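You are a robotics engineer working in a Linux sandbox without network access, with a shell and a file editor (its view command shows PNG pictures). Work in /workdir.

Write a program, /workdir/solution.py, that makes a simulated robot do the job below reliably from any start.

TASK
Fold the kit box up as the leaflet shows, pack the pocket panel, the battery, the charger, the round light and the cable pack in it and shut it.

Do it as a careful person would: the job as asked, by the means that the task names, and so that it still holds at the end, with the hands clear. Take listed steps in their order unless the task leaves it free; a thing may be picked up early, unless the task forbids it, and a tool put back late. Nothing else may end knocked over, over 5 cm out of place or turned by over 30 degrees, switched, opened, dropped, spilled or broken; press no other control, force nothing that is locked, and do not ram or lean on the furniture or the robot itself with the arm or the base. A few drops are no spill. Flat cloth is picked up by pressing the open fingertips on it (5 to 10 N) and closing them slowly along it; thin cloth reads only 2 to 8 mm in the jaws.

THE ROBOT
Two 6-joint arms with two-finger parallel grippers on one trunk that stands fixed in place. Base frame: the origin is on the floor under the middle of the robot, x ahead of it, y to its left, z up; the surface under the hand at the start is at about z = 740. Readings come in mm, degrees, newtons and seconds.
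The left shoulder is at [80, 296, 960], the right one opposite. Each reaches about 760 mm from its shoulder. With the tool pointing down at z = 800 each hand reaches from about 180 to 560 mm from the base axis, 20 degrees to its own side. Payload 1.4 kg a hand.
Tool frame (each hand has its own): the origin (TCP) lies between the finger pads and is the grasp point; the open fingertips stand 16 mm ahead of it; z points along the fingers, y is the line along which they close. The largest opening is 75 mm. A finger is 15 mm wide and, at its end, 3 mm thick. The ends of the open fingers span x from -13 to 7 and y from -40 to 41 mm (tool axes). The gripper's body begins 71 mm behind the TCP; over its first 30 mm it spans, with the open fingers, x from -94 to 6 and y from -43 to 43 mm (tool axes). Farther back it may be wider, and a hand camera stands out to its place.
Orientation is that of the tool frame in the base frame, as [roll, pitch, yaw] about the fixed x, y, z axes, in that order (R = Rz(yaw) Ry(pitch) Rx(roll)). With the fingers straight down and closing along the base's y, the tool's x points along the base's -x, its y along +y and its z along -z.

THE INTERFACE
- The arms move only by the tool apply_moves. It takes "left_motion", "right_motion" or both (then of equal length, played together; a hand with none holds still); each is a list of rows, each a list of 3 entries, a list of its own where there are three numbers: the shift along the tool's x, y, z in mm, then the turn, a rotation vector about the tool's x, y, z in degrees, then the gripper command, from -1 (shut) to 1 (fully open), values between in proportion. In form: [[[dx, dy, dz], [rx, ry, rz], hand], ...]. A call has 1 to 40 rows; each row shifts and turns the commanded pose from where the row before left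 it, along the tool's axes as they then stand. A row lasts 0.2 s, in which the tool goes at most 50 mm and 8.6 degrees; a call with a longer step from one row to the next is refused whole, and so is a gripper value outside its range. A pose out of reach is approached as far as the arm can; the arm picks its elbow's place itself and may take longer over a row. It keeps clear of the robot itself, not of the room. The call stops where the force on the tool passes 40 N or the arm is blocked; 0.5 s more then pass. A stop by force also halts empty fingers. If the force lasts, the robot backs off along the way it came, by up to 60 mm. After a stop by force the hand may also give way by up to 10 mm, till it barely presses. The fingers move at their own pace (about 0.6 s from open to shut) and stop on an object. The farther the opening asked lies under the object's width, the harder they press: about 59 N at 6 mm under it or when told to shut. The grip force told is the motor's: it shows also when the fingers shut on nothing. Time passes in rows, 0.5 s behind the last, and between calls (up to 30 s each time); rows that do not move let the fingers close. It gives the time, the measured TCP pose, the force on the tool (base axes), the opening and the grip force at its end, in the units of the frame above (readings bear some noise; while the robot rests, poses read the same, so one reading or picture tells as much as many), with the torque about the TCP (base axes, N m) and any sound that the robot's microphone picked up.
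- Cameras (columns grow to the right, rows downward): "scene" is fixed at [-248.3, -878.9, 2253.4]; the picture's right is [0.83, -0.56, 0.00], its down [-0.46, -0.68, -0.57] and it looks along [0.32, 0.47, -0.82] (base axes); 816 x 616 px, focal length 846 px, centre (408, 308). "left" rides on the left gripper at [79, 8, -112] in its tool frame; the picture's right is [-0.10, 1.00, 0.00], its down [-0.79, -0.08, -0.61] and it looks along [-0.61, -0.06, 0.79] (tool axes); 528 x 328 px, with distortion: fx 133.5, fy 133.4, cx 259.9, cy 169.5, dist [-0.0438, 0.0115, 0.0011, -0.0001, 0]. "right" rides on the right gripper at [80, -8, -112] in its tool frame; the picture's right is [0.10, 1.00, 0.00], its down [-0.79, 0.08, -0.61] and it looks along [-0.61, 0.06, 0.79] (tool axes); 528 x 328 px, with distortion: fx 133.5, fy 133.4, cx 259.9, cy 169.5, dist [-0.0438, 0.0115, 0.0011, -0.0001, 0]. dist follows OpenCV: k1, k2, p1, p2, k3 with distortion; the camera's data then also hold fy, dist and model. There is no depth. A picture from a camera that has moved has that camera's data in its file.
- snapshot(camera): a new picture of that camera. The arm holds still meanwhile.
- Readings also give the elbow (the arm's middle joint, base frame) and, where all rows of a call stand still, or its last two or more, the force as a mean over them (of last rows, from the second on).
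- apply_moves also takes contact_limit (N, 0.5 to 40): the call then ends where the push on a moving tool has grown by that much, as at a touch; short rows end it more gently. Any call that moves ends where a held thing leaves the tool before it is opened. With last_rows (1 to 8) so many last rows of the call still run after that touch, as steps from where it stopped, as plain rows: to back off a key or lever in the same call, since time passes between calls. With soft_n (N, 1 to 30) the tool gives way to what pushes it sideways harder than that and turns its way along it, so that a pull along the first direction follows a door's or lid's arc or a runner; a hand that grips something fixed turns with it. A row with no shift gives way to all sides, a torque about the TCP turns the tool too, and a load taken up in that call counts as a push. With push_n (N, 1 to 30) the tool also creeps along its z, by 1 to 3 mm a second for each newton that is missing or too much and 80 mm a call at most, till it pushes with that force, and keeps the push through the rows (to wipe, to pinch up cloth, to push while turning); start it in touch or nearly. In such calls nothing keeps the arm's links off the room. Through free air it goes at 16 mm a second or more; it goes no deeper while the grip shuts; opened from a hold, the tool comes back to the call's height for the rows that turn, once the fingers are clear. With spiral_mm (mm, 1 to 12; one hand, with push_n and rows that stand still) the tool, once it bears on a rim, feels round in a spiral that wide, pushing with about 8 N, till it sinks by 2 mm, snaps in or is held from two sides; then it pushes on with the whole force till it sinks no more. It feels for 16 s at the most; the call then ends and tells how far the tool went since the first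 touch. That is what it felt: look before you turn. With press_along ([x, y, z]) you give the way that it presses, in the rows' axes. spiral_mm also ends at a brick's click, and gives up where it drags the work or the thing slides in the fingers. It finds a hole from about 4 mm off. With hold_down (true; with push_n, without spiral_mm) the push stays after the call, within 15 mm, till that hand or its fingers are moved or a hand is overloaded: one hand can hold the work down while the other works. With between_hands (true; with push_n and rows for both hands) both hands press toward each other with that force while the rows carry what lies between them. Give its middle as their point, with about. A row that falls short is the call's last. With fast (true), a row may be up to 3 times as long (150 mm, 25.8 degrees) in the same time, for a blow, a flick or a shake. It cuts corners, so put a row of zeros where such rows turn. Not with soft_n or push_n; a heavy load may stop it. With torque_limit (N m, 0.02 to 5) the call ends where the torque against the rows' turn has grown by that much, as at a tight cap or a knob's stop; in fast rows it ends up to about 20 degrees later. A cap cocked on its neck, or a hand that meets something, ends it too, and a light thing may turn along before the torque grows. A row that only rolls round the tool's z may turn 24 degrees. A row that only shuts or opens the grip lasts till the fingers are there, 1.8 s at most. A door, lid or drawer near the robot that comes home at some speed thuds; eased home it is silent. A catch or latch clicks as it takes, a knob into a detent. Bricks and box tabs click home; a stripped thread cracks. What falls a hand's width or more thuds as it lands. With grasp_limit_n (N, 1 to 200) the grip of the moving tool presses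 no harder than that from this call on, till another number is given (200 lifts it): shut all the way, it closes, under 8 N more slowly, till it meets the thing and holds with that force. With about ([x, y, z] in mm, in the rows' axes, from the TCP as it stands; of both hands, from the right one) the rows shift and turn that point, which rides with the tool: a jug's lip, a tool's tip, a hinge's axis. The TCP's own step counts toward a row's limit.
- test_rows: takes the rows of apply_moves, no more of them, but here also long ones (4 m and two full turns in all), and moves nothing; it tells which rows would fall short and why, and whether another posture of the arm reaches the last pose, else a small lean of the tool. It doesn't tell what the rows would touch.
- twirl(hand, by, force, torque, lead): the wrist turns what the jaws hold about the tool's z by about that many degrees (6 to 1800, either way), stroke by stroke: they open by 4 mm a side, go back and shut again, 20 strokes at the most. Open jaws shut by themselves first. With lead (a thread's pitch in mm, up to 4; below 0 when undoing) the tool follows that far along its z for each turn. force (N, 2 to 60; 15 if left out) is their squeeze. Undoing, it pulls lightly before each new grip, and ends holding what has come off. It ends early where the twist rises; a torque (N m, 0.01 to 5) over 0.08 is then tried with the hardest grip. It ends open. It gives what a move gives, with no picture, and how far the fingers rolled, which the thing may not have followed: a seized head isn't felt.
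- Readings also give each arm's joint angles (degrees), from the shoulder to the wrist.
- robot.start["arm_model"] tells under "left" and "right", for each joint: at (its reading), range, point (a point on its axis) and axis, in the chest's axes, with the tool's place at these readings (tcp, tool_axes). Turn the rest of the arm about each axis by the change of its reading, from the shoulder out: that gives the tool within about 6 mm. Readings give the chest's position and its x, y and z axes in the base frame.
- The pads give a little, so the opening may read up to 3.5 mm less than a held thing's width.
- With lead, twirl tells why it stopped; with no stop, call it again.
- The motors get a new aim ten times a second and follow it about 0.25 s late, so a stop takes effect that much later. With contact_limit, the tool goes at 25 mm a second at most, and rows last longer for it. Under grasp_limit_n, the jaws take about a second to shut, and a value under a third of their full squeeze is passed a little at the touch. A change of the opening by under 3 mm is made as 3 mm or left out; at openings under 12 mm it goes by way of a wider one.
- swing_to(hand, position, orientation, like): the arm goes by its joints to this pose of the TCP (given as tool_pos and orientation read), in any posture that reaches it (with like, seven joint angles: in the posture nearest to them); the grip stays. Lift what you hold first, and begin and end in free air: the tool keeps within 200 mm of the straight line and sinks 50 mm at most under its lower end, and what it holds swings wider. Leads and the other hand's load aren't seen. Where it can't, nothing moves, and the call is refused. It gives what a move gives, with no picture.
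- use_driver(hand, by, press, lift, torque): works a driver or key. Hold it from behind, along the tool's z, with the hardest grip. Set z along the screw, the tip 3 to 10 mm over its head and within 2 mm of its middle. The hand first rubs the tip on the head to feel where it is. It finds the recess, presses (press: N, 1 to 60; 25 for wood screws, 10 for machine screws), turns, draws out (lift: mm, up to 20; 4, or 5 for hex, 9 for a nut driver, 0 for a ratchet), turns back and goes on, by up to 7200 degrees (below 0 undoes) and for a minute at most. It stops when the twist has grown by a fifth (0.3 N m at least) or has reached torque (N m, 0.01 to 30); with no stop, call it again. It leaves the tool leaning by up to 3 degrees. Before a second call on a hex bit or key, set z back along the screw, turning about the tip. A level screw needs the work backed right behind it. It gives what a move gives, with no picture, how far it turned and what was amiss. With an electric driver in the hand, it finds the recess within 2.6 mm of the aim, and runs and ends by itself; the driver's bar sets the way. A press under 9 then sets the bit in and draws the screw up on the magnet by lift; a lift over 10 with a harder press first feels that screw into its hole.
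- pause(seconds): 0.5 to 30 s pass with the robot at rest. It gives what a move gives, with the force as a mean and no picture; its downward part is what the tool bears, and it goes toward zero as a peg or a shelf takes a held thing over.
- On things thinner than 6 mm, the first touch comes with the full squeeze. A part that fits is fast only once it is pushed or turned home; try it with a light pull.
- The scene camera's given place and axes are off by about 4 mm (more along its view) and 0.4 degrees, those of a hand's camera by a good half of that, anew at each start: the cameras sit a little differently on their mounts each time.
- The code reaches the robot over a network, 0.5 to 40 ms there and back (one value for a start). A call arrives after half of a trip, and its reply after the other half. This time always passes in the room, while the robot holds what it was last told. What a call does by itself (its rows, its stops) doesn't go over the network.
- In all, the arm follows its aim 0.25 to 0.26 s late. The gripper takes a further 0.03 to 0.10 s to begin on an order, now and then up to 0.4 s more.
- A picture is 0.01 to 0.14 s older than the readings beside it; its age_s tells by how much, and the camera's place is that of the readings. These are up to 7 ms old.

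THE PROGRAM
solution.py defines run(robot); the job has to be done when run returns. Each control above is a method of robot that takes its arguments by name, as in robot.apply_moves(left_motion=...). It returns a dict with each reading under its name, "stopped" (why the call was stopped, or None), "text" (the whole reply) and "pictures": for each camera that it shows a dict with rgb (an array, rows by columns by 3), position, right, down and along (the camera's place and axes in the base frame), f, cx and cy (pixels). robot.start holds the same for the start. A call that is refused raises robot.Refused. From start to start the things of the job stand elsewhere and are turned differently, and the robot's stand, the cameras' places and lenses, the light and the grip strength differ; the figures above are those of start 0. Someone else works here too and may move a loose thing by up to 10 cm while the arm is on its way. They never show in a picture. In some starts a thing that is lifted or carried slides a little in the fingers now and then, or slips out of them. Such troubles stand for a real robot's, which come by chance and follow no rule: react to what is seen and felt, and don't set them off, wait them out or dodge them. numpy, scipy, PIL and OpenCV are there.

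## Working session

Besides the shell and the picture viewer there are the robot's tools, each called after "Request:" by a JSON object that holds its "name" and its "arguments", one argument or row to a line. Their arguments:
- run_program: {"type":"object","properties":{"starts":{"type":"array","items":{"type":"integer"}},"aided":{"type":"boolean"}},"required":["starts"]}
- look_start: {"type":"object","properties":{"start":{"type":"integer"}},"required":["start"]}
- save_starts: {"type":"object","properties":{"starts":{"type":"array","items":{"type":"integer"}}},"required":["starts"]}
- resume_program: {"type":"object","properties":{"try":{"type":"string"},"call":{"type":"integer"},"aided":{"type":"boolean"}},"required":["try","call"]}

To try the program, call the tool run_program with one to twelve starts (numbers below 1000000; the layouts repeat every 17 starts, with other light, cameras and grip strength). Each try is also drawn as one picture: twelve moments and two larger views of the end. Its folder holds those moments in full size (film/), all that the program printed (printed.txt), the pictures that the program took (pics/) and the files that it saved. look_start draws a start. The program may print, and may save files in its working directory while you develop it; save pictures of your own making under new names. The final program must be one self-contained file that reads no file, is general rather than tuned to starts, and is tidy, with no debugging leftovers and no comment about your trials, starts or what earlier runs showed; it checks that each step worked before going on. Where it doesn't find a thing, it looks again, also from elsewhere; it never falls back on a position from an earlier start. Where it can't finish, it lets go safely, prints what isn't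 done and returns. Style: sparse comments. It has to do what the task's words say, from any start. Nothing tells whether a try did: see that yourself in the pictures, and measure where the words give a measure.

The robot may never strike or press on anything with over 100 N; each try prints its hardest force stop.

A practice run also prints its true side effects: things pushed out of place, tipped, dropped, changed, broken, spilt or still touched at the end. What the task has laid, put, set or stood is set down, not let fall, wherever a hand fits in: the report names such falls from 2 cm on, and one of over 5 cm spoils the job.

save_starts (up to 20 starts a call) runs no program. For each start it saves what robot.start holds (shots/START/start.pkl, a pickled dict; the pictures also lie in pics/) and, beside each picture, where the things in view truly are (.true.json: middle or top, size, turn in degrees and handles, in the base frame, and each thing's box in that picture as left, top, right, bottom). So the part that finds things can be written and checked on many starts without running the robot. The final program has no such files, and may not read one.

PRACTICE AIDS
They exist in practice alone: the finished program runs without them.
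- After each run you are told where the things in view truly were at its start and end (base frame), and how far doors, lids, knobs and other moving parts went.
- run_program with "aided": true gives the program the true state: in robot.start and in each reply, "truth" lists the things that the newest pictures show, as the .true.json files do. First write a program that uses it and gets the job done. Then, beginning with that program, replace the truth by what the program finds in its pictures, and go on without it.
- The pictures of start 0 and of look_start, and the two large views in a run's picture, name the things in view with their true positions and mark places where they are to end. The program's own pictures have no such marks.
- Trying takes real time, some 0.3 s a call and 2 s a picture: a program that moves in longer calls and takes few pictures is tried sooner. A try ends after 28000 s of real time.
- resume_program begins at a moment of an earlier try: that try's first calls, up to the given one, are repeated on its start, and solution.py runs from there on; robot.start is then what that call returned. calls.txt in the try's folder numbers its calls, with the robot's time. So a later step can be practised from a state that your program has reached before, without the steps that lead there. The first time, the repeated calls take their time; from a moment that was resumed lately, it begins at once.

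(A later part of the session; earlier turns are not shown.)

```bash
cd /workdir; cat src/head.txt src/kin.py src/plan.py
```

```text
"""Folds the kit box, packs its five items and shuts it.

The outline of the card, seen by all three cameras, tells where the box and its folds are and how far the arms are
off their readings. One hand holds the box down while the other folds; the box is shifted where a fold is out of
easy reach. After each step the box or the item is looked at again, and a step that has not worked is repeated.
"""
import re
from collections import Counter, namedtuple
from contextlib import suppress
from copy import copy, deepcopy
from functools import partial
from itertools import product

import cv2
import numpy as np
from scipy.interpolate import interp1d
from scipy.spatial import cKDTree
from scipy.spatial.transform import Rotation

HANDS = ('left', 'right')
SIDE = {'left': 1, 'right': -1}
OTHER = {'left': 'right', 'right': 'left'}
TABLE = 740.0
DOWN = np.diag([-1.0, 1.0, -1.0])
EX, EY, EZ = np.eye(3)


def rot(v):
    return cv2.Rodrigues(np.radians(np.asarray(v, float)))[0]


def rotvec(R):
    return Rotation.from_matrix(R).as_rotvec(degrees=True)


def about(axis, angle):
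    angle, i, j = np.radians(angle), (axis + 1) % 3, (axis + 2) % 3
    R = np.zeros(np.shape(angle) + (3, 3))
    R[..., axis, axis] = 1
    R[..., i, i] = R[..., j, j] = np.cos(angle)
    R[..., j, i] = np.sin(angle)
    R[..., i, j] = -R[..., j, i]
    return R


rx, ry, rz = (partial(about, axis) for axis in range(3))


def frame(R=None, p=(0, 0, 0)):
    R = np.eye(3) if R is None else R
    T = np.zeros(np.broadcast_shapes(R.shape[:-2], np.shape(p)[:-1]) + (4, 4))
    T[..., :3, :3], T[..., :3, 3], T[..., 3, 3] = R, p, 1
    return T


def inv(T):
    return frame(T[:3, :3].T, -T[:3, :3].T @ T[:3, 3])


def apply(T, p):
    return np.asarray(p, float) @ T[:3, :3].T + T[:3, 3]


def unit(v):
    return np.asarray(v, float) / np.linalg.norm(v)


def sind(a):
    return np.sin(np.radians(a))


def cosd(a):
    return np.cos(np.radians(a))


def atan2d(y, x):
    return np.degrees(np.arctan2(y, x))


# Joints: base yaw, shoulder, elbow, wrist pitch, wrist yaw, roll; the same signs for both arms.
Q_LOW = np.array([-140, -88, 2, -88, -88, -118.0])
Q_HIGH = np.array([140, 118, 152, 88, 88, 118.0])
WRIST_TO_TCP = np.array([44, 0, 166.3])


def chain(hand, q):
    """Tool pose, and a point and an axis for each joint."""
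    q = np.moveaxis(q, -1, 0)
    R1 = rz(q[0])
    p1 = R1[..., 2] * 960 + (60, 300 * SIDE[hand], 0)
    p2 = p1 + R1[..., 0] * 20
    p3 = p2 + (R1 @ ry(q[1]))[..., 2] * 264
    p4 = p3 + R1 @ ry(q[1] + q[2] - 90) @ (245, 0, 60)
    R4 = R1 @ ry(q[1] + q[2] + q[3] - 180)
    p5 = p4 - R4[..., 2] * 74
    R5 = R4 @ rx(q[4])
    R = R5 @ rz(q[5]) @ DOWN
    points = np.stack([p1, p2, p3, p4, p5, p5], -2)
    axes = np.stack([R1[..., 2], R1[..., 1], R1[..., 1], R1[..., 1], R4[..., 0], R5[..., 2]], -2)
    return frame(R, p5 + R @ WRIST_TO_TCP), points, axes


def fk(hand, q):
    return chain(hand, q)[0]


def ik(hand, T):
    """Joints for a tool pose; beyond the arm's reach the elbow is given as over-stretched."""
    R = T[..., :3, :3]
    x, y, z = np.moveaxis(T[..., :3, 3] - R @ WRIST_TO_TCP - (60, 300 * SIDE[hand], 960), -1, 0)
    yaw = atan2d(y, x)
    M = rz(-yaw) @ R @ DOWN
    pitch = atan2d(M[..., 0, 2], M[..., 2, 2])
    side = -np.degrees(np.arcsin(np.clip(M[..., 1, 2], -1, 1)))
    roll = atan2d(M[..., 1, 0], M[..., 1, 1])
    r, z = np.hypot(x, y) - 20 + 74 * sind(pitch), z + 74 * cosd(pitch)
    d, a, b = np.hypot(r, z), 264.0, np.hypot(245, 60)
    bend = np.degrees(np.arccos(np.clip((d * d - a * a - b * b) / (2 * a * b), -1, 1)))
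    shoulder = atan2d(r, z) - atan2d(b * sind(bend), a + b * cosd(bend))
    elbow = bend + atan2d(60, 245) - np.maximum(d - a - b, 0) / 2
    return np.stack([yaw, shoulder, elbow, pitch + 180 - shoulder - elbow, side, roll], -1)


def slack(q):
    """The margin in degrees to the nearest limit of a joint, or to a stretch at which force readings run wild."""
    bend = q[..., 2] - 13.8
    stretch = np.where(bend > 0, 258 * (1 - cosd(bend / 2)), bend) - 5.5
    return np.minimum(np.minimum(q - Q_LOW, Q_HIGH - q).min(-1), stretch)


def read_pose(reply, hand):
    R = Rotation.from_euler('xyz', reply[hand + '_orientation'], degrees=True).as_matrix()
    return frame(R, reply[hand + '_tool_pos'])


def between(A, B, t):
    R = A[:3, :3] @ rot(rotvec(A[:3, :3].T @ B[:3, :3]) * t)
    return frame(R, A[:3, 3] * (1 - t) + B[:3, 3] * t)


def gap(A, B):
    return np.linalg.norm(A[:3, 3] - B[:3, 3]), np.linalg.norm(rotvec(A[:3, :3].T @ B[:3, :3]))


def apart(A, B, millimetres, degrees):
    shift, turn = gap(A, B)
    return shift > millimetres or turn > degrees


def hand_balls():
    """x, y, z, radius, and the finger that the ball rides on."""
    balls = [(-46, 0, -115, 34, 0), (-44, 0, -166, 43, 0), (84, 0, -118, 24, 0), (45, 0, -120, 15, 0),
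             (12, 0, -118, 15, 0)]
    for s in (-1, 1):
        balls += [(0, s, 11, 6, s), (-4, 3 * s, -5, 10, s), (-12, 5 * s, -28, 17, s), (-12, 13 * s, -55, 17, s),
                  (-45, 12 * s, -52, 18, s), (-78, 12 * s, -62, 17, s), (-16, 26 * s, -82, 22, 0),
                  (-74, 26 * s, -82, 22, 0)]
    return np.array(balls, float)


HAND_BALLS = hand_balls()
RADII = np.r_[HAND_BALLS[:, 3], 42, 45, 38, 38, 38, 38, 45, 43, 43, 43, 43, 48]
FINGER_ENDS = np.r_[HAND_BALLS[:, 2] > -30, np.zeros(12)]
REST = {h: np.array([SIDE[h] * 25, 10, 100, 70, 0, 0.0]) for h in HANDS}
ROUTE_STEPS = 51
Route = namedtuple('Route', 'q balls room cost length')


def told_body(hand, q, opening):
    """Centres of the balls that cover a hand and its arm, as the robot takes them to be."""
    T, points, axes = chain(hand, q)
    local = HAND_BALLS[:, :3] + np.multiply.outer(opening, np.outer(HAND_BALLS[:, 4], EY / 2))
    gripper = local @ np.swapaxes(T[..., :3, :3], -1, -2) + T[..., None, :3, 3]
    motor = points[..., 4:5, :] + 68 * axes[..., 4:5, :]
    forearm = np.linspace(points[..., 3, :], points[..., 2, :], 5, endpoint=False, axis=-2)
    upper_arm = np.linspace(points[..., 2, :], points[..., 1, :], 6, axis=-2)
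    return np.concatenate([gripper, motor, forearm, upper_arm], -2)


def body(world, hand, q, opening):
    beyond, foot = world.arm_errors(hand, q)
    return apply(foot, told_body(hand, q + beyond, opening))


def room_between(a, b):
    squares = (a * a).sum(-1)[..., None] + (b * b).sum(-1)[..., None, :] - 2 * a @ np.swapaxes(b, -1, -2)
    return (np.sqrt(abs(squares)) - RADII[:, None] - RADII).min((-1, -2))


def room_to_trunk(balls):
    plate = np.linalg.norm(np.maximum(abs(balls - (0, 0, 826)) - (162, 433, 31), 0), axis=-1)
    shoulders = np.linalg.norm(abs(balls) - np.clip(balls, (60, 300, 860), (60, 300, 960)), axis=-1) - 63
    return (np.minimum(plate, shoulders) - RADII)[..., :-4].min(-1)


def room_around(balls, points, spare=0):
    """The gap from a body to these points, the table and the robot's trunk; that of the fingers' ends counts more by spare."""
    table = np.where(RADII > 12, balls[..., 2] - TABLE + 6, np.inf)
    things = cKDTree(points).query(balls, distance_upper_bound=90)[0] if len(points) else np.inf
    return np.minimum((np.minimum(table, things + spare * FINGER_ENDS) - RADII).min(-1), room_to_trunk(balls))


def shortfall(value, wanted):
    """A cost that reaches 10 where nothing is left of the wanted margin."""
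    return 10 * np.square(np.maximum(1 - value / wanted, 0))


def panel_samples(step=10.0):
    samples = {}
    for name, (_, _, _, outline) in PANELS.items():
        low, high = outline.min(0) + 0.5, outline.max(0) - 0.5
        grid = np.meshgrid(*[np.linspace(a, b, int((b - a) / step) + 2) for a, b in zip(low, high)], [CARD / 2])
        grid = np.stack(grid, -1).reshape(-1, 3)
        samples[name] = grid[inside(outline, grid)]
    return samples


PANEL_SAMPLES = panel_samples()


def card_points(world, without=(), **folds):
    """Points on the card that stands up, with some folds at other angles than now."""
    poses = panel_poses([folds.get(name, world.fold(name)) for name in CREASES])
    points = np.vstack([apply(poses[name], PANEL_SAMPLES[name]) for name in NAMES if name not in without])
    return apply(world.box(), points[points[:, 2] > 9])


def leanings(tilts, roll_step=45, heading_step=30):
    """Tool orientations that lean to all sides by these angles and are rolled all round, and their tilts."""
    leans = [(tilt, heading) for tilt in tilts for heading in (range(0, 360, heading_step) if tilt else (0,))]
    pairs = [(rot(rz(heading) @ EY * tilt) @ rz(roll) @ DOWN, tilt)
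             for tilt, heading in leans for roll in range(0, 360, roll_step)]
    return tuple(np.array(column) for column in zip(*pairs))


def hardship(world, hand, stations, points, spare=0):
    """The cost of standing at each station for want of reach, room or table, and the body there."""
    q, command = postures(world, hand, stations)
    balls = body(world, hand, q, stations.opening)
    margin = np.minimum(slack(q), slack(command))
    margin = np.minimum(margin, room_to_trunk(told_body(hand, command, stations.opening)) - 4)
    room = room_around(balls, points, spare)
    unborne = (stations.place[..., 2] < TABLE + 4.3) & (stations.place[..., 0] < world.table_edge + 12)
    return shortfall(margin, 12) + shortfall(room, 12) + 50 * ((margin < 1) | unborne) + 20 * (room < 3), balls


def detours(hand, a, b):
    """Corners of joint paths from a to b: straight, lifted, and by way of places all over the table."""
    def lifted(q):
        higher = ik(hand, frame(None, np.outer(np.linspace(0, 80, 5), EZ)) @ fk(hand, q))
        return higher[max(np.flatnonzero(slack(higher) > 3), default=0)]

    yaw, reach, height = np.mgrid[-75:76:15, 250:501:80, 90:291:100].reshape(3, -1)
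    places = rz(yaw)[..., 0] * reach[:, None] + np.outer(TABLE + height, EZ) + (60, 300 * SIDE[hand], 0)
    vias = ik(hand, frame(rz(yaw) @ ry((height - 70) / 7) @ DOWN, places))
    vias = np.vstack([vias[slack(vias) > 3], REST[hand]])
    vias[:, 5] = (a[5] + b[5]) / 2
    c, d = lifted(a), lifted(b)
    hoists = [(0, -up, bend, 0, 0, 0) for up, bend in ((0, 0), (10, 0), (20, 0), (28, 0), (30, 25))]
    return ([(a, *via, b) for via in [[], *vias[:, None]]] + [(a, c, via, d, b) for via in vias]
            + [(a, c, c + i, d + j, d, b) for i, j in product(hoists, hoists) if min(slack(c + i), slack(d + j)) > 0])


def rate_routes(world, hand, opening, points, load, corner_lists):
    paths, lengths = [], []
    for corners in corner_lists:
        way = np.r_[0, np.cumsum(abs(np.diff(corners, axis=0) * (2, 2, 2, 1, 1, 1)).max(1) + 1e-3)]
        paths.append(interp1d(way, corners, axis=0)(np.linspace(0, way[-1], ROUTE_STEPS)))
        lengths.append(way[-1] / 300)
    q, length = np.array(paths), np.array(lengths)
    balls = body(world, hand, q, opening)
    room = np.minimum(room_around(balls, points), (balls[..., 2] - RADII).min(-1) - TABLE)
    cost = shortfall(slack(q), 4).mean(1)
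    if load is not None:
        T = world.tool(hand, q)
        carried = load @ np.swapaxes(T[..., :3, :3], -1, -2) + T[..., None, :3, 3]
        height = carried[..., 2].min(-1) - TABLE
        room = np.min([room, height, cKDTree(points).query(carried, distance_upper_bound=60)[0].min(-1) - 5], 0)
        cost += height.max(1) / 150
    cost += shortfall(room, 25).mean(1) * length * 3 + shortfall(room, 10).max(1)
    return list(map(Route, q, balls, room, cost, length))


def route_options(world, hand, start, goal, opening, points, load):
    """The best few paths of one arm; where all are tight, they are bent at random for more room."""
    rate, chance = partial(rate_routes, world, hand, opening, points, load), np.random.default_rng(0)
    routes = rate(detours(hand, start, goal))
    for spread in np.geomspace(14, 2, 16):
        routes.sort(key=lambda route: route.cost + route.length)
        if routes[0].cost < 2:
            break
        corners = np.repeat([route.q[::10] for route in routes[:5]], 12, 0)
        bends = chance.normal(size=(60, 1, 6)) * (chance.random((60, 4, 1)) < 0.6) + chance.normal(size=(60, 4, 6)) / 3
        corners[:, 1:-1] += bends * spread * (0.7, 0.7, 1, 1.5, 1.5, 2.5)
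        routes += rate(corners)
    return (sorted(routes, key=lambda route: route.cost + route.length)[:3]
            + sorted(routes, key=lambda route: route.cost + route.length - SIDE[hand] * route.balls[25, 0, 1] / 100)[:2])


def find_routes(world, starts, goals, openings, points, loads):
    """Joint paths for both arms that keep clear of the points and of each other, and the room along them."""
    options = [route_options(world, h, starts[h], goals.get(h, starts[h]), openings[h], points, loads.get(h)) for h in HANDS]
    steps = np.arange(ROUTE_STEPS)
    early, late = np.r_[steps, 0 * steps + steps[-1]], np.r_[0 * steps, steps]
    plans = []
    for a, b, (i, j) in product(*options, ((steps, steps), (early, late), (late, early))):
        length = max(a.length, b.length) + min(a.length, b.length) * (0.3 if i is j else 1)
        room = room_between(a.balls[i], b.balls[j])
        plans.append((a.cost + b.cost + length + shortfall(room.min(), 35), (room, a.room[i], b.room[j]), a.q[i], b.q[j]))
    _, rooms, *routes = min(plans, key=lambda plan: plan[0])
    if _ > 6: print('route', round(_, 1), np.min(rooms, 1).round(), np.argmin(rooms, 1))  # DEV
    return {h: q for h, q in zip(HANDS, routes) if h in goals or np.ptp(q, axis=0).max() > 1}, np.min(rooms, 0)
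```

```bash
cd /workdir; cat src/est.py
```

```text
def small(v):
    return frame(rot(v[3:6]), v[:3])


def camera_mount(hand):
    s = SIDE[hand]
    right, along = unit([-0.0973 * s, 0.9953, 0]), unit([-0.6091, -0.05955 * s, 0.7908])
    return frame(np.array([right, np.cross(along, right), along]).T, (79.5, 7.85 * s, -112))


class Picture:
    def __init__(self, camera, data, q=None):
        self.camera, self.q = camera, q
        self.rgb = cv2.GaussianBlur(data['rgb'].astype('f4'), (0, 0), 0.6)
        u, _, v = np.linalg.svd(np.array([data['right'], data['down'], data['along']]).T)
        self.given = frame(u @ v, data['position'])
        self.focal = np.array([data['f'], data.get('fy', data['f'])])
        self.centre = np.array([data['cx'], data['cy']]) - 0.5
        self.dist = np.array(data.get('dist', np.zeros(5)), float)
        warm = warmth(self.rgb)
        self.cardness = np.select([warm > 0.17, warm < -0.05, self.rgb[..., 2] > 110], [1, -1, -0.4])

    def project(self, X):
        z = np.maximum(X[..., 2], 1e-3)
        x, y = X[..., 0] / z, X[..., 1] / z
        k1, k2, p1, p2, k3 = self.dist
        r = np.minimum(x * x + y * y, 9)
        d = 1 + r * (k1 + r * (k2 + r * k3))
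        bent = [x * d + 2 * p1 * x * y + p2 * (r + 2 * x * x), y * d + p1 * (r + 2 * y * y) + 2 * p2 * x * y]
        return np.stack(bent, -1) * self.focal + self.centre

    def rays(self, pixels):
        X = np.concatenate([(pixels - self.centre) / self.focal, np.ones(pixels.shape[:-1] + (1,))], -1)
        for _ in range(8 if self.dist.any() else 0):
            X[..., :2] += 0.8 * (pixels - self.project(X)) / self.focal
        return X / np.linalg.norm(X, axis=-1, keepdims=True)

    def shows(self, pixels, border=3):
        return ((pixels > border) & (pixels < np.array(self.rgb.shape[1::-1]) - 1 - border)).all(-1)

    def sample(self, pixels):
        return cv2.remap(self.rgb, pixels.astype('f4'), None, cv2.INTER_LINEAR)


def warmth(rgb):
    return (rgb[..., 0] - rgb[..., 2]) / (rgb[..., 0] + rgb[..., 2] + 10)


class World:
    """A Kalman filter over the errors of both arms and all cameras, the box's pose and its folds."""
    ARM = {'left': slice(0, 28), 'right': slice(28, 56)}
    SCENE, BOX, FOLDS = slice(56, 62), slice(62, 68), slice(68, 82)
    # joint offsets, play, sag, the arm's foot, the camera's mount
    PLAY = np.array([0.15, 0.04, 0.04, 0.08, 0.12, 0.2])
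    ARM_SPREAD = np.r_[1.5, 1.5, 1.5, 3, 3, 3, PLAY, 0.08, 0.1, 0.3, 0.5, 6, 6, 6, 1, 1, 1, 3, 2, 3, 0.3, 0.3, 0.3]
    SAG = np.array([0.03, 0.05, 0.35, 0.8])
    MASSES = np.array([1.47, 0.98, 0.47, 1.1])

    def __init__(self):
        self.x, self.table_edge = np.zeros(82), 0.0
        spread = np.r_[self.ARM_SPREAD, self.ARM_SPREAD, 4, 4, 9, 0.35, 0.35, 0.35, np.zeros(20)]
        self.P = np.diag(spread ** 2 + 1e-6)

    def arm_errors(self, hand, q, x=None):
        """What the joints truly stand beyond their readings, and how the arm's foot is displaced."""
        e = (self.x if x is None else x)[self.ARM[hand]]
        T, points, axes = chain(hand, q)
        gripper = T[..., None, :3, :] @ (-44, 0, -105, 1)
        centres = np.concatenate([(points[..., 1:3, :] + points[..., 2:4, :]) / 2, points[..., 4:5, :], gripper], -2)
        beyond = np.zeros_like(q) + e[:6] + e[6:12]
        for j in range(1, 5):
            lever = self.MASSES[j - 1:] @ (centres[..., j - 1:, :] - points[..., j:j + 1, :])
            torque = 9.81e-3 * (lever[..., 0] * axes[..., j, 1] - lever[..., 1] * axes[..., j, 0])
            beyond[..., j] += (self.SAG[j - 1] + e[11 + j]) * torque
        foot = frame(None, (60, 300 * SIDE[hand], 960))
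        return beyond, foot @ small(e[16:22]) @ inv(foot)

    def tool(self, hand, q, x=None):
        beyond, foot = self.arm_errors(hand, q, x)
        return foot @ fk(hand, q + beyond)

    def joints_for(self, hand, T):
        """The readings at which the tool truly is at T."""
        q = ik(hand, T)
        for _ in range(2):
            beyond, foot = self.arm_errors(hand, q)
            q = ik(hand, inv(foot) @ T) - beyond
        return q

    def camera(self, pic, x=None):
        x = self.x if x is None else x
        if pic.camera == 'scene':
            return pic.given @ small(x[self.SCENE])
        return self.tool(pic.camera, pic.q, x) @ small(x[self.ARM[pic.camera]][22:]) @ camera_mount(pic.camera)

    def box(self, x=None):
        b = (self.x if x is None else x)[self.BOX]
        return frame(rz(b[5]) @ rot((b[3], b[4], 0)), b[:3] + (0, 0, TABLE))

    def put_box(self, pose):
        self.x[self.BOX][[0, 1, 5]] = *pose[:2, 3], atan2d(pose[1, 0], pose[0, 0])

    def fold(self, name):
        return self.x[self.FOLDS][CREASES.index(name)]

    def reset(self, index, value, spread):
        index = np.arange(82)[index]
        self.x[index] = value
        self.P[index, :] = 0
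        self.P[:, index] = 0
        self.P[index, index] = np.square(spread) + 1e-6

    def expect(self, name, angle, spread):
        self.reset(self.FOLDS.start + CREASES.index(name), angle, spread)

    def loosen(self, shift, turn, fold=0.0):
        self.P[self.BOX, self.BOX] += np.diag(np.square([shift, shift, 0, 0, 0, turn]))
        free = (self.x[self.FOLDS] > 5) & (self.P.diagonal()[self.FOLDS] > 1e-4)
        self.P[self.FOLDS, self.FOLDS] += np.diag(np.square(fold * free))

    def forget_play(self, hand):
        start = self.ARM[hand].start
        self.reset(slice(start + 6, start + 12), 0, self.PLAY)

    def regain(self, pictures, unsure):
        """Search for the box's pose and for these groups of folds by its silhouette. True if they come out far off."""
        views = [(pic, inv(self.camera(pic))) for pic in pictures]

        def score(x):
            return sum(coverage(pic, camera @ self.box(x), x[self.FOLDS]) for pic, camera in views)

        def best_of(moves, margin):
            trials = [self.x + move for move in moves]
            scores = list(map(score, trials))
            if max(scores) <= score(self.x) + margin:
                return False
            self.x = trials[np.argmax(scores)]
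            return True

        shifts = np.eye(82)[self.BOX][[0, 1, 5]] * [[1], [1], [0.3]]
        shifts, before = np.vstack([shifts, -shifts]), self.x
        for size in (40, 20, 10, 5, 2):
            while best_of(size * shifts, 5):
                pass
        self.loosen(8, 2.5)
        for names in unsure:
            axes = np.eye(82)[self.FOLDS][[CREASES.index(name) for name in names]]
            turns = np.array(list(product(range(-10, 116, (5, 12, 24)[len(names) - 1]), repeat=len(names)))) - axes @ self.x
            if best_of(turns[abs(turns).max(1) > 8] @ axes, 0.004 * abs(score(self.x)) + 50):
                while best_of(np.array(list(product((-4, 0, 4), repeat=len(names)))) @ axes, 5):
                    pass
                for name in names:
                    self.expect(name, self.fold(name), 8)
        return abs(self.x - before).max() > 8

    def update(self, pictures, unsure):
        """Take in pictures, starting from what is known or from a new search, whichever explains more edges."""
        afresh = deepcopy(self)
        counts = list(map(self.absorb, pictures))
        if afresh.regain(pictures, unsure):
            other = list(map(afresh.absorb, pictures))
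            if abs(afresh.x - self.x).max() > 6: print('REGAIN' if sum(other) > sum(counts) + 10 else 'regain', counts, other, afresh.x[self.BOX][[0, 1, 5]].round(), [(n, round(afresh.fold(n))) for n in CREASES if abs(afresh.fold(n) - self.fold(n)) > 6])  # DEV
            if sum(other) > sum(counts) + 10:
                self.x, self.P = afresh.x, afresh.P
                counts = other  # DEV
        self.counts = counts  # DEV

    def view(self, pic):
        """The box in the camera's frame, and how that pose and the folds change with the state."""
        M = inv(self.camera(pic)) @ self.box()
        G = np.zeros((20, 82))
        G[6:, self.FOLDS] = np.eye(14)
        for i in np.r_[self.ARM.get(pic.camera, self.SCENE), self.BOX]:
            x = self.x.copy()
            x[i] += 0.01
            D = inv(M) @ inv(self.camera(pic, x)) @ self.box(x)
            G[:6, i] = np.r_[D[:3, 3], np.degrees([D[2, 1], D[0, 2], D[1, 0]])] / 0.01
        return M, G

    def absorb(self, pic):
        """Fit the box's outline to a picture. Gives the number of edge points that agree."""
        M, G = self.view(pic)
        S = G @ self.P @ G.T + 1e-8 * np.eye(20)
        fit = fit_outline(pic, M, self.x[self.FOLDS], S)
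        if fit is None:
            return 0
        pose, folds, information, pull, count = fit
        prior = self.x.copy()
        for _ in range(2):
            D = inv(M) @ pose
            miss = np.r_[D[:3, 3], rotvec(D[:3, :3]), folds - self.x[self.FOLDS]] + G @ (self.x - prior)
            gain = self.P @ G.T @ np.linalg.inv(np.eye(20) + information @ G @ self.P @ G.T)
            self.x = prior + gain @ (information @ miss + pull)
            P = self.P - gain @ information @ G @ self.P
            M, G = self.view(pic)
        self.P = (P + P.T) / 2
        if pic.camera in HANDS:
            self.forget_play(pic.camera)
        return count


def coverage(pic, M, folds):
    """How many more pixels of card than of background lie within the box's silhouette."""
    mask = np.zeros(pic.rgb.shape[:2], 'u1')
    for name, T in panel_poses(folds).items():
        X = apply(M @ T, RIMS[name])
        if (X[:, 2] > 5).any():
            cv2.fillPoly(mask, [pic.project(X[X[:, 2] > 5]).round().astype('i4')], 1)
    return pic.cardness[mask > 0].sum()


def visible_edges(pic, M, folds):
    """Outline points that the camera sees: pixels, outward normals, what lies behind, and their derivatives."""
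    local = panel_poses(folds)
    poses = np.array([M @ local[name] for name in NAMES])
    R, t = poses[EDGE_OWNER, :3, :3], poses[EDGE_OWNER, :3, 3]
    X = np.einsum('nij,nj->ni', R, EDGE_POINTS) + t
    out, up = np.einsum('nij,nj->ni', R, EDGE_NORMALS), R[:, :, 2]
    from_above, rim_seen = ((X + up * CARD / 2) * up).sum(1) < 0, (X * out).sum(1) < 0
    X = X + up * np.where(rim_seen, np.where(from_above, 1, CARD - 1), np.where(from_above, CARD, 0))[:, None]
    u = pic.project(X)
    keep = (X[:, 2] > 15) & pic.shows(u)
    X, u, out, up, from_above, owner = (a[keep] for a in (X, u, out, up, from_above, EDGE_OWNER))
    along = pic.project(X + 0.3 * np.cross(up, out)) - u
    n = along[:, ::-1] * (-1, 1) * np.where(from_above, 1, -1)[:, None]
    n /= np.linalg.norm(n, axis=1, keepdims=True) + 1e-12
    behind, far = cast(poses, pic.rays(np.vstack([u + 1.5 * n, u + 3.5 * n, u - 0.5 * n])))
    behind, far = behind.reshape(3, -1), far.reshape(3, -1)
    seen = far.min(0) > np.linalg.norm(X, axis=1) - 6
    slope = np.stack([((pic.project(X + 0.1 * e) - u) * n).sum(1) * 10 for e in np.eye(3)], 1)
    J = np.zeros((len(X), 20))
    J[:, :3] = slope @ M[:3, :3]
    J[:, 3:6] = np.radians(np.cross(X - M[:3, 3], slope)) @ M[:3, :3]
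    for k, name in enumerate(NAMES):
        own = owner == k
        while name != 'base':
            parent, point, axis, _ = PANELS[name]
            T = poses[NAMES.index(name)]
            J[own, 5 + NAMES.index(name)] = np.radians(np.cross(X[own] - apply(T, point), slope[own]) @ T[:3, :3] @ axis)
            name = parent
    return u[seen], n[seen], behind[:2].max(0)[seen], J[seen], owner[seen]


def find_edges(pic, u, n, reach):
    """Along each normal, the offset of the step from card to table, and whether there is one."""
    s = np.arange(-reach - 3, reach + 3.01, 0.5)
    rgb = pic.sample(u[:, None] + s[None, :, None] * n[:, None])
    colour, warm = rgb[..., 0] - rgb[..., 2], warmth(rgb)
    step = (colour[:, 5:-7] - colour[:, 7:-5]) * ((warm[:, :-12] > 0.1) & (warm[:, 12:] < -0.05))
    best, top = step.argmax(1), step.max(1)
    near = abs(np.arange(step.shape[1]) - best[:, None]) < 4
    weight = np.clip(step - 0.6 * top[:, None], 0, None) * near
    return weight @ s[6:-6] / (weight.sum(1) + 1e-9), top > 6


def fit_outline(pic, M, folds, S):
    """Refine the box's pose M in the camera's frame and its folds, whose covariance is S. None if too few edges agree."""
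    prior, d, reach = np.linalg.inv(S), np.zeros(20), None
    for _ in range(12):
        u, n, behind, J, _ = visible_edges(pic, M @ small(d), folds + d[6:])
        u, n, J = u[behind < 0], n[behind < 0], J[behind < 0]
        if len(u) < 12:
            return None
        if reach is None:
            reach = np.clip(2.5 * np.percentile(np.sqrt(((J @ S) * J).sum(1)), 85), 4, 30)
        e, found = find_edges(pic, u, n, round(reach))
        J, e = J[found], e[found]
        move = np.zeros(20)
        for _ in range(8):
            w = 1 / (1 + ((e - J @ move) / max(0.5, reach / 5)) ** 2) ** 2 / 0.8 ** 2
            information = J.T @ (J * w[:, None])
            move = np.linalg.solve(information + prior, J.T @ (w * e) - prior @ d)
        d += move
        if reach <= 2.5:
            break
        reach = max(2.5, reach * 0.7)
    count = int((abs(e - J @ move) < 0.8).sum())
    if count < max(12, 0.6 * len(e)):
        return None
    return M @ small(d), folds + d[6:], information, prior @ d, count
```

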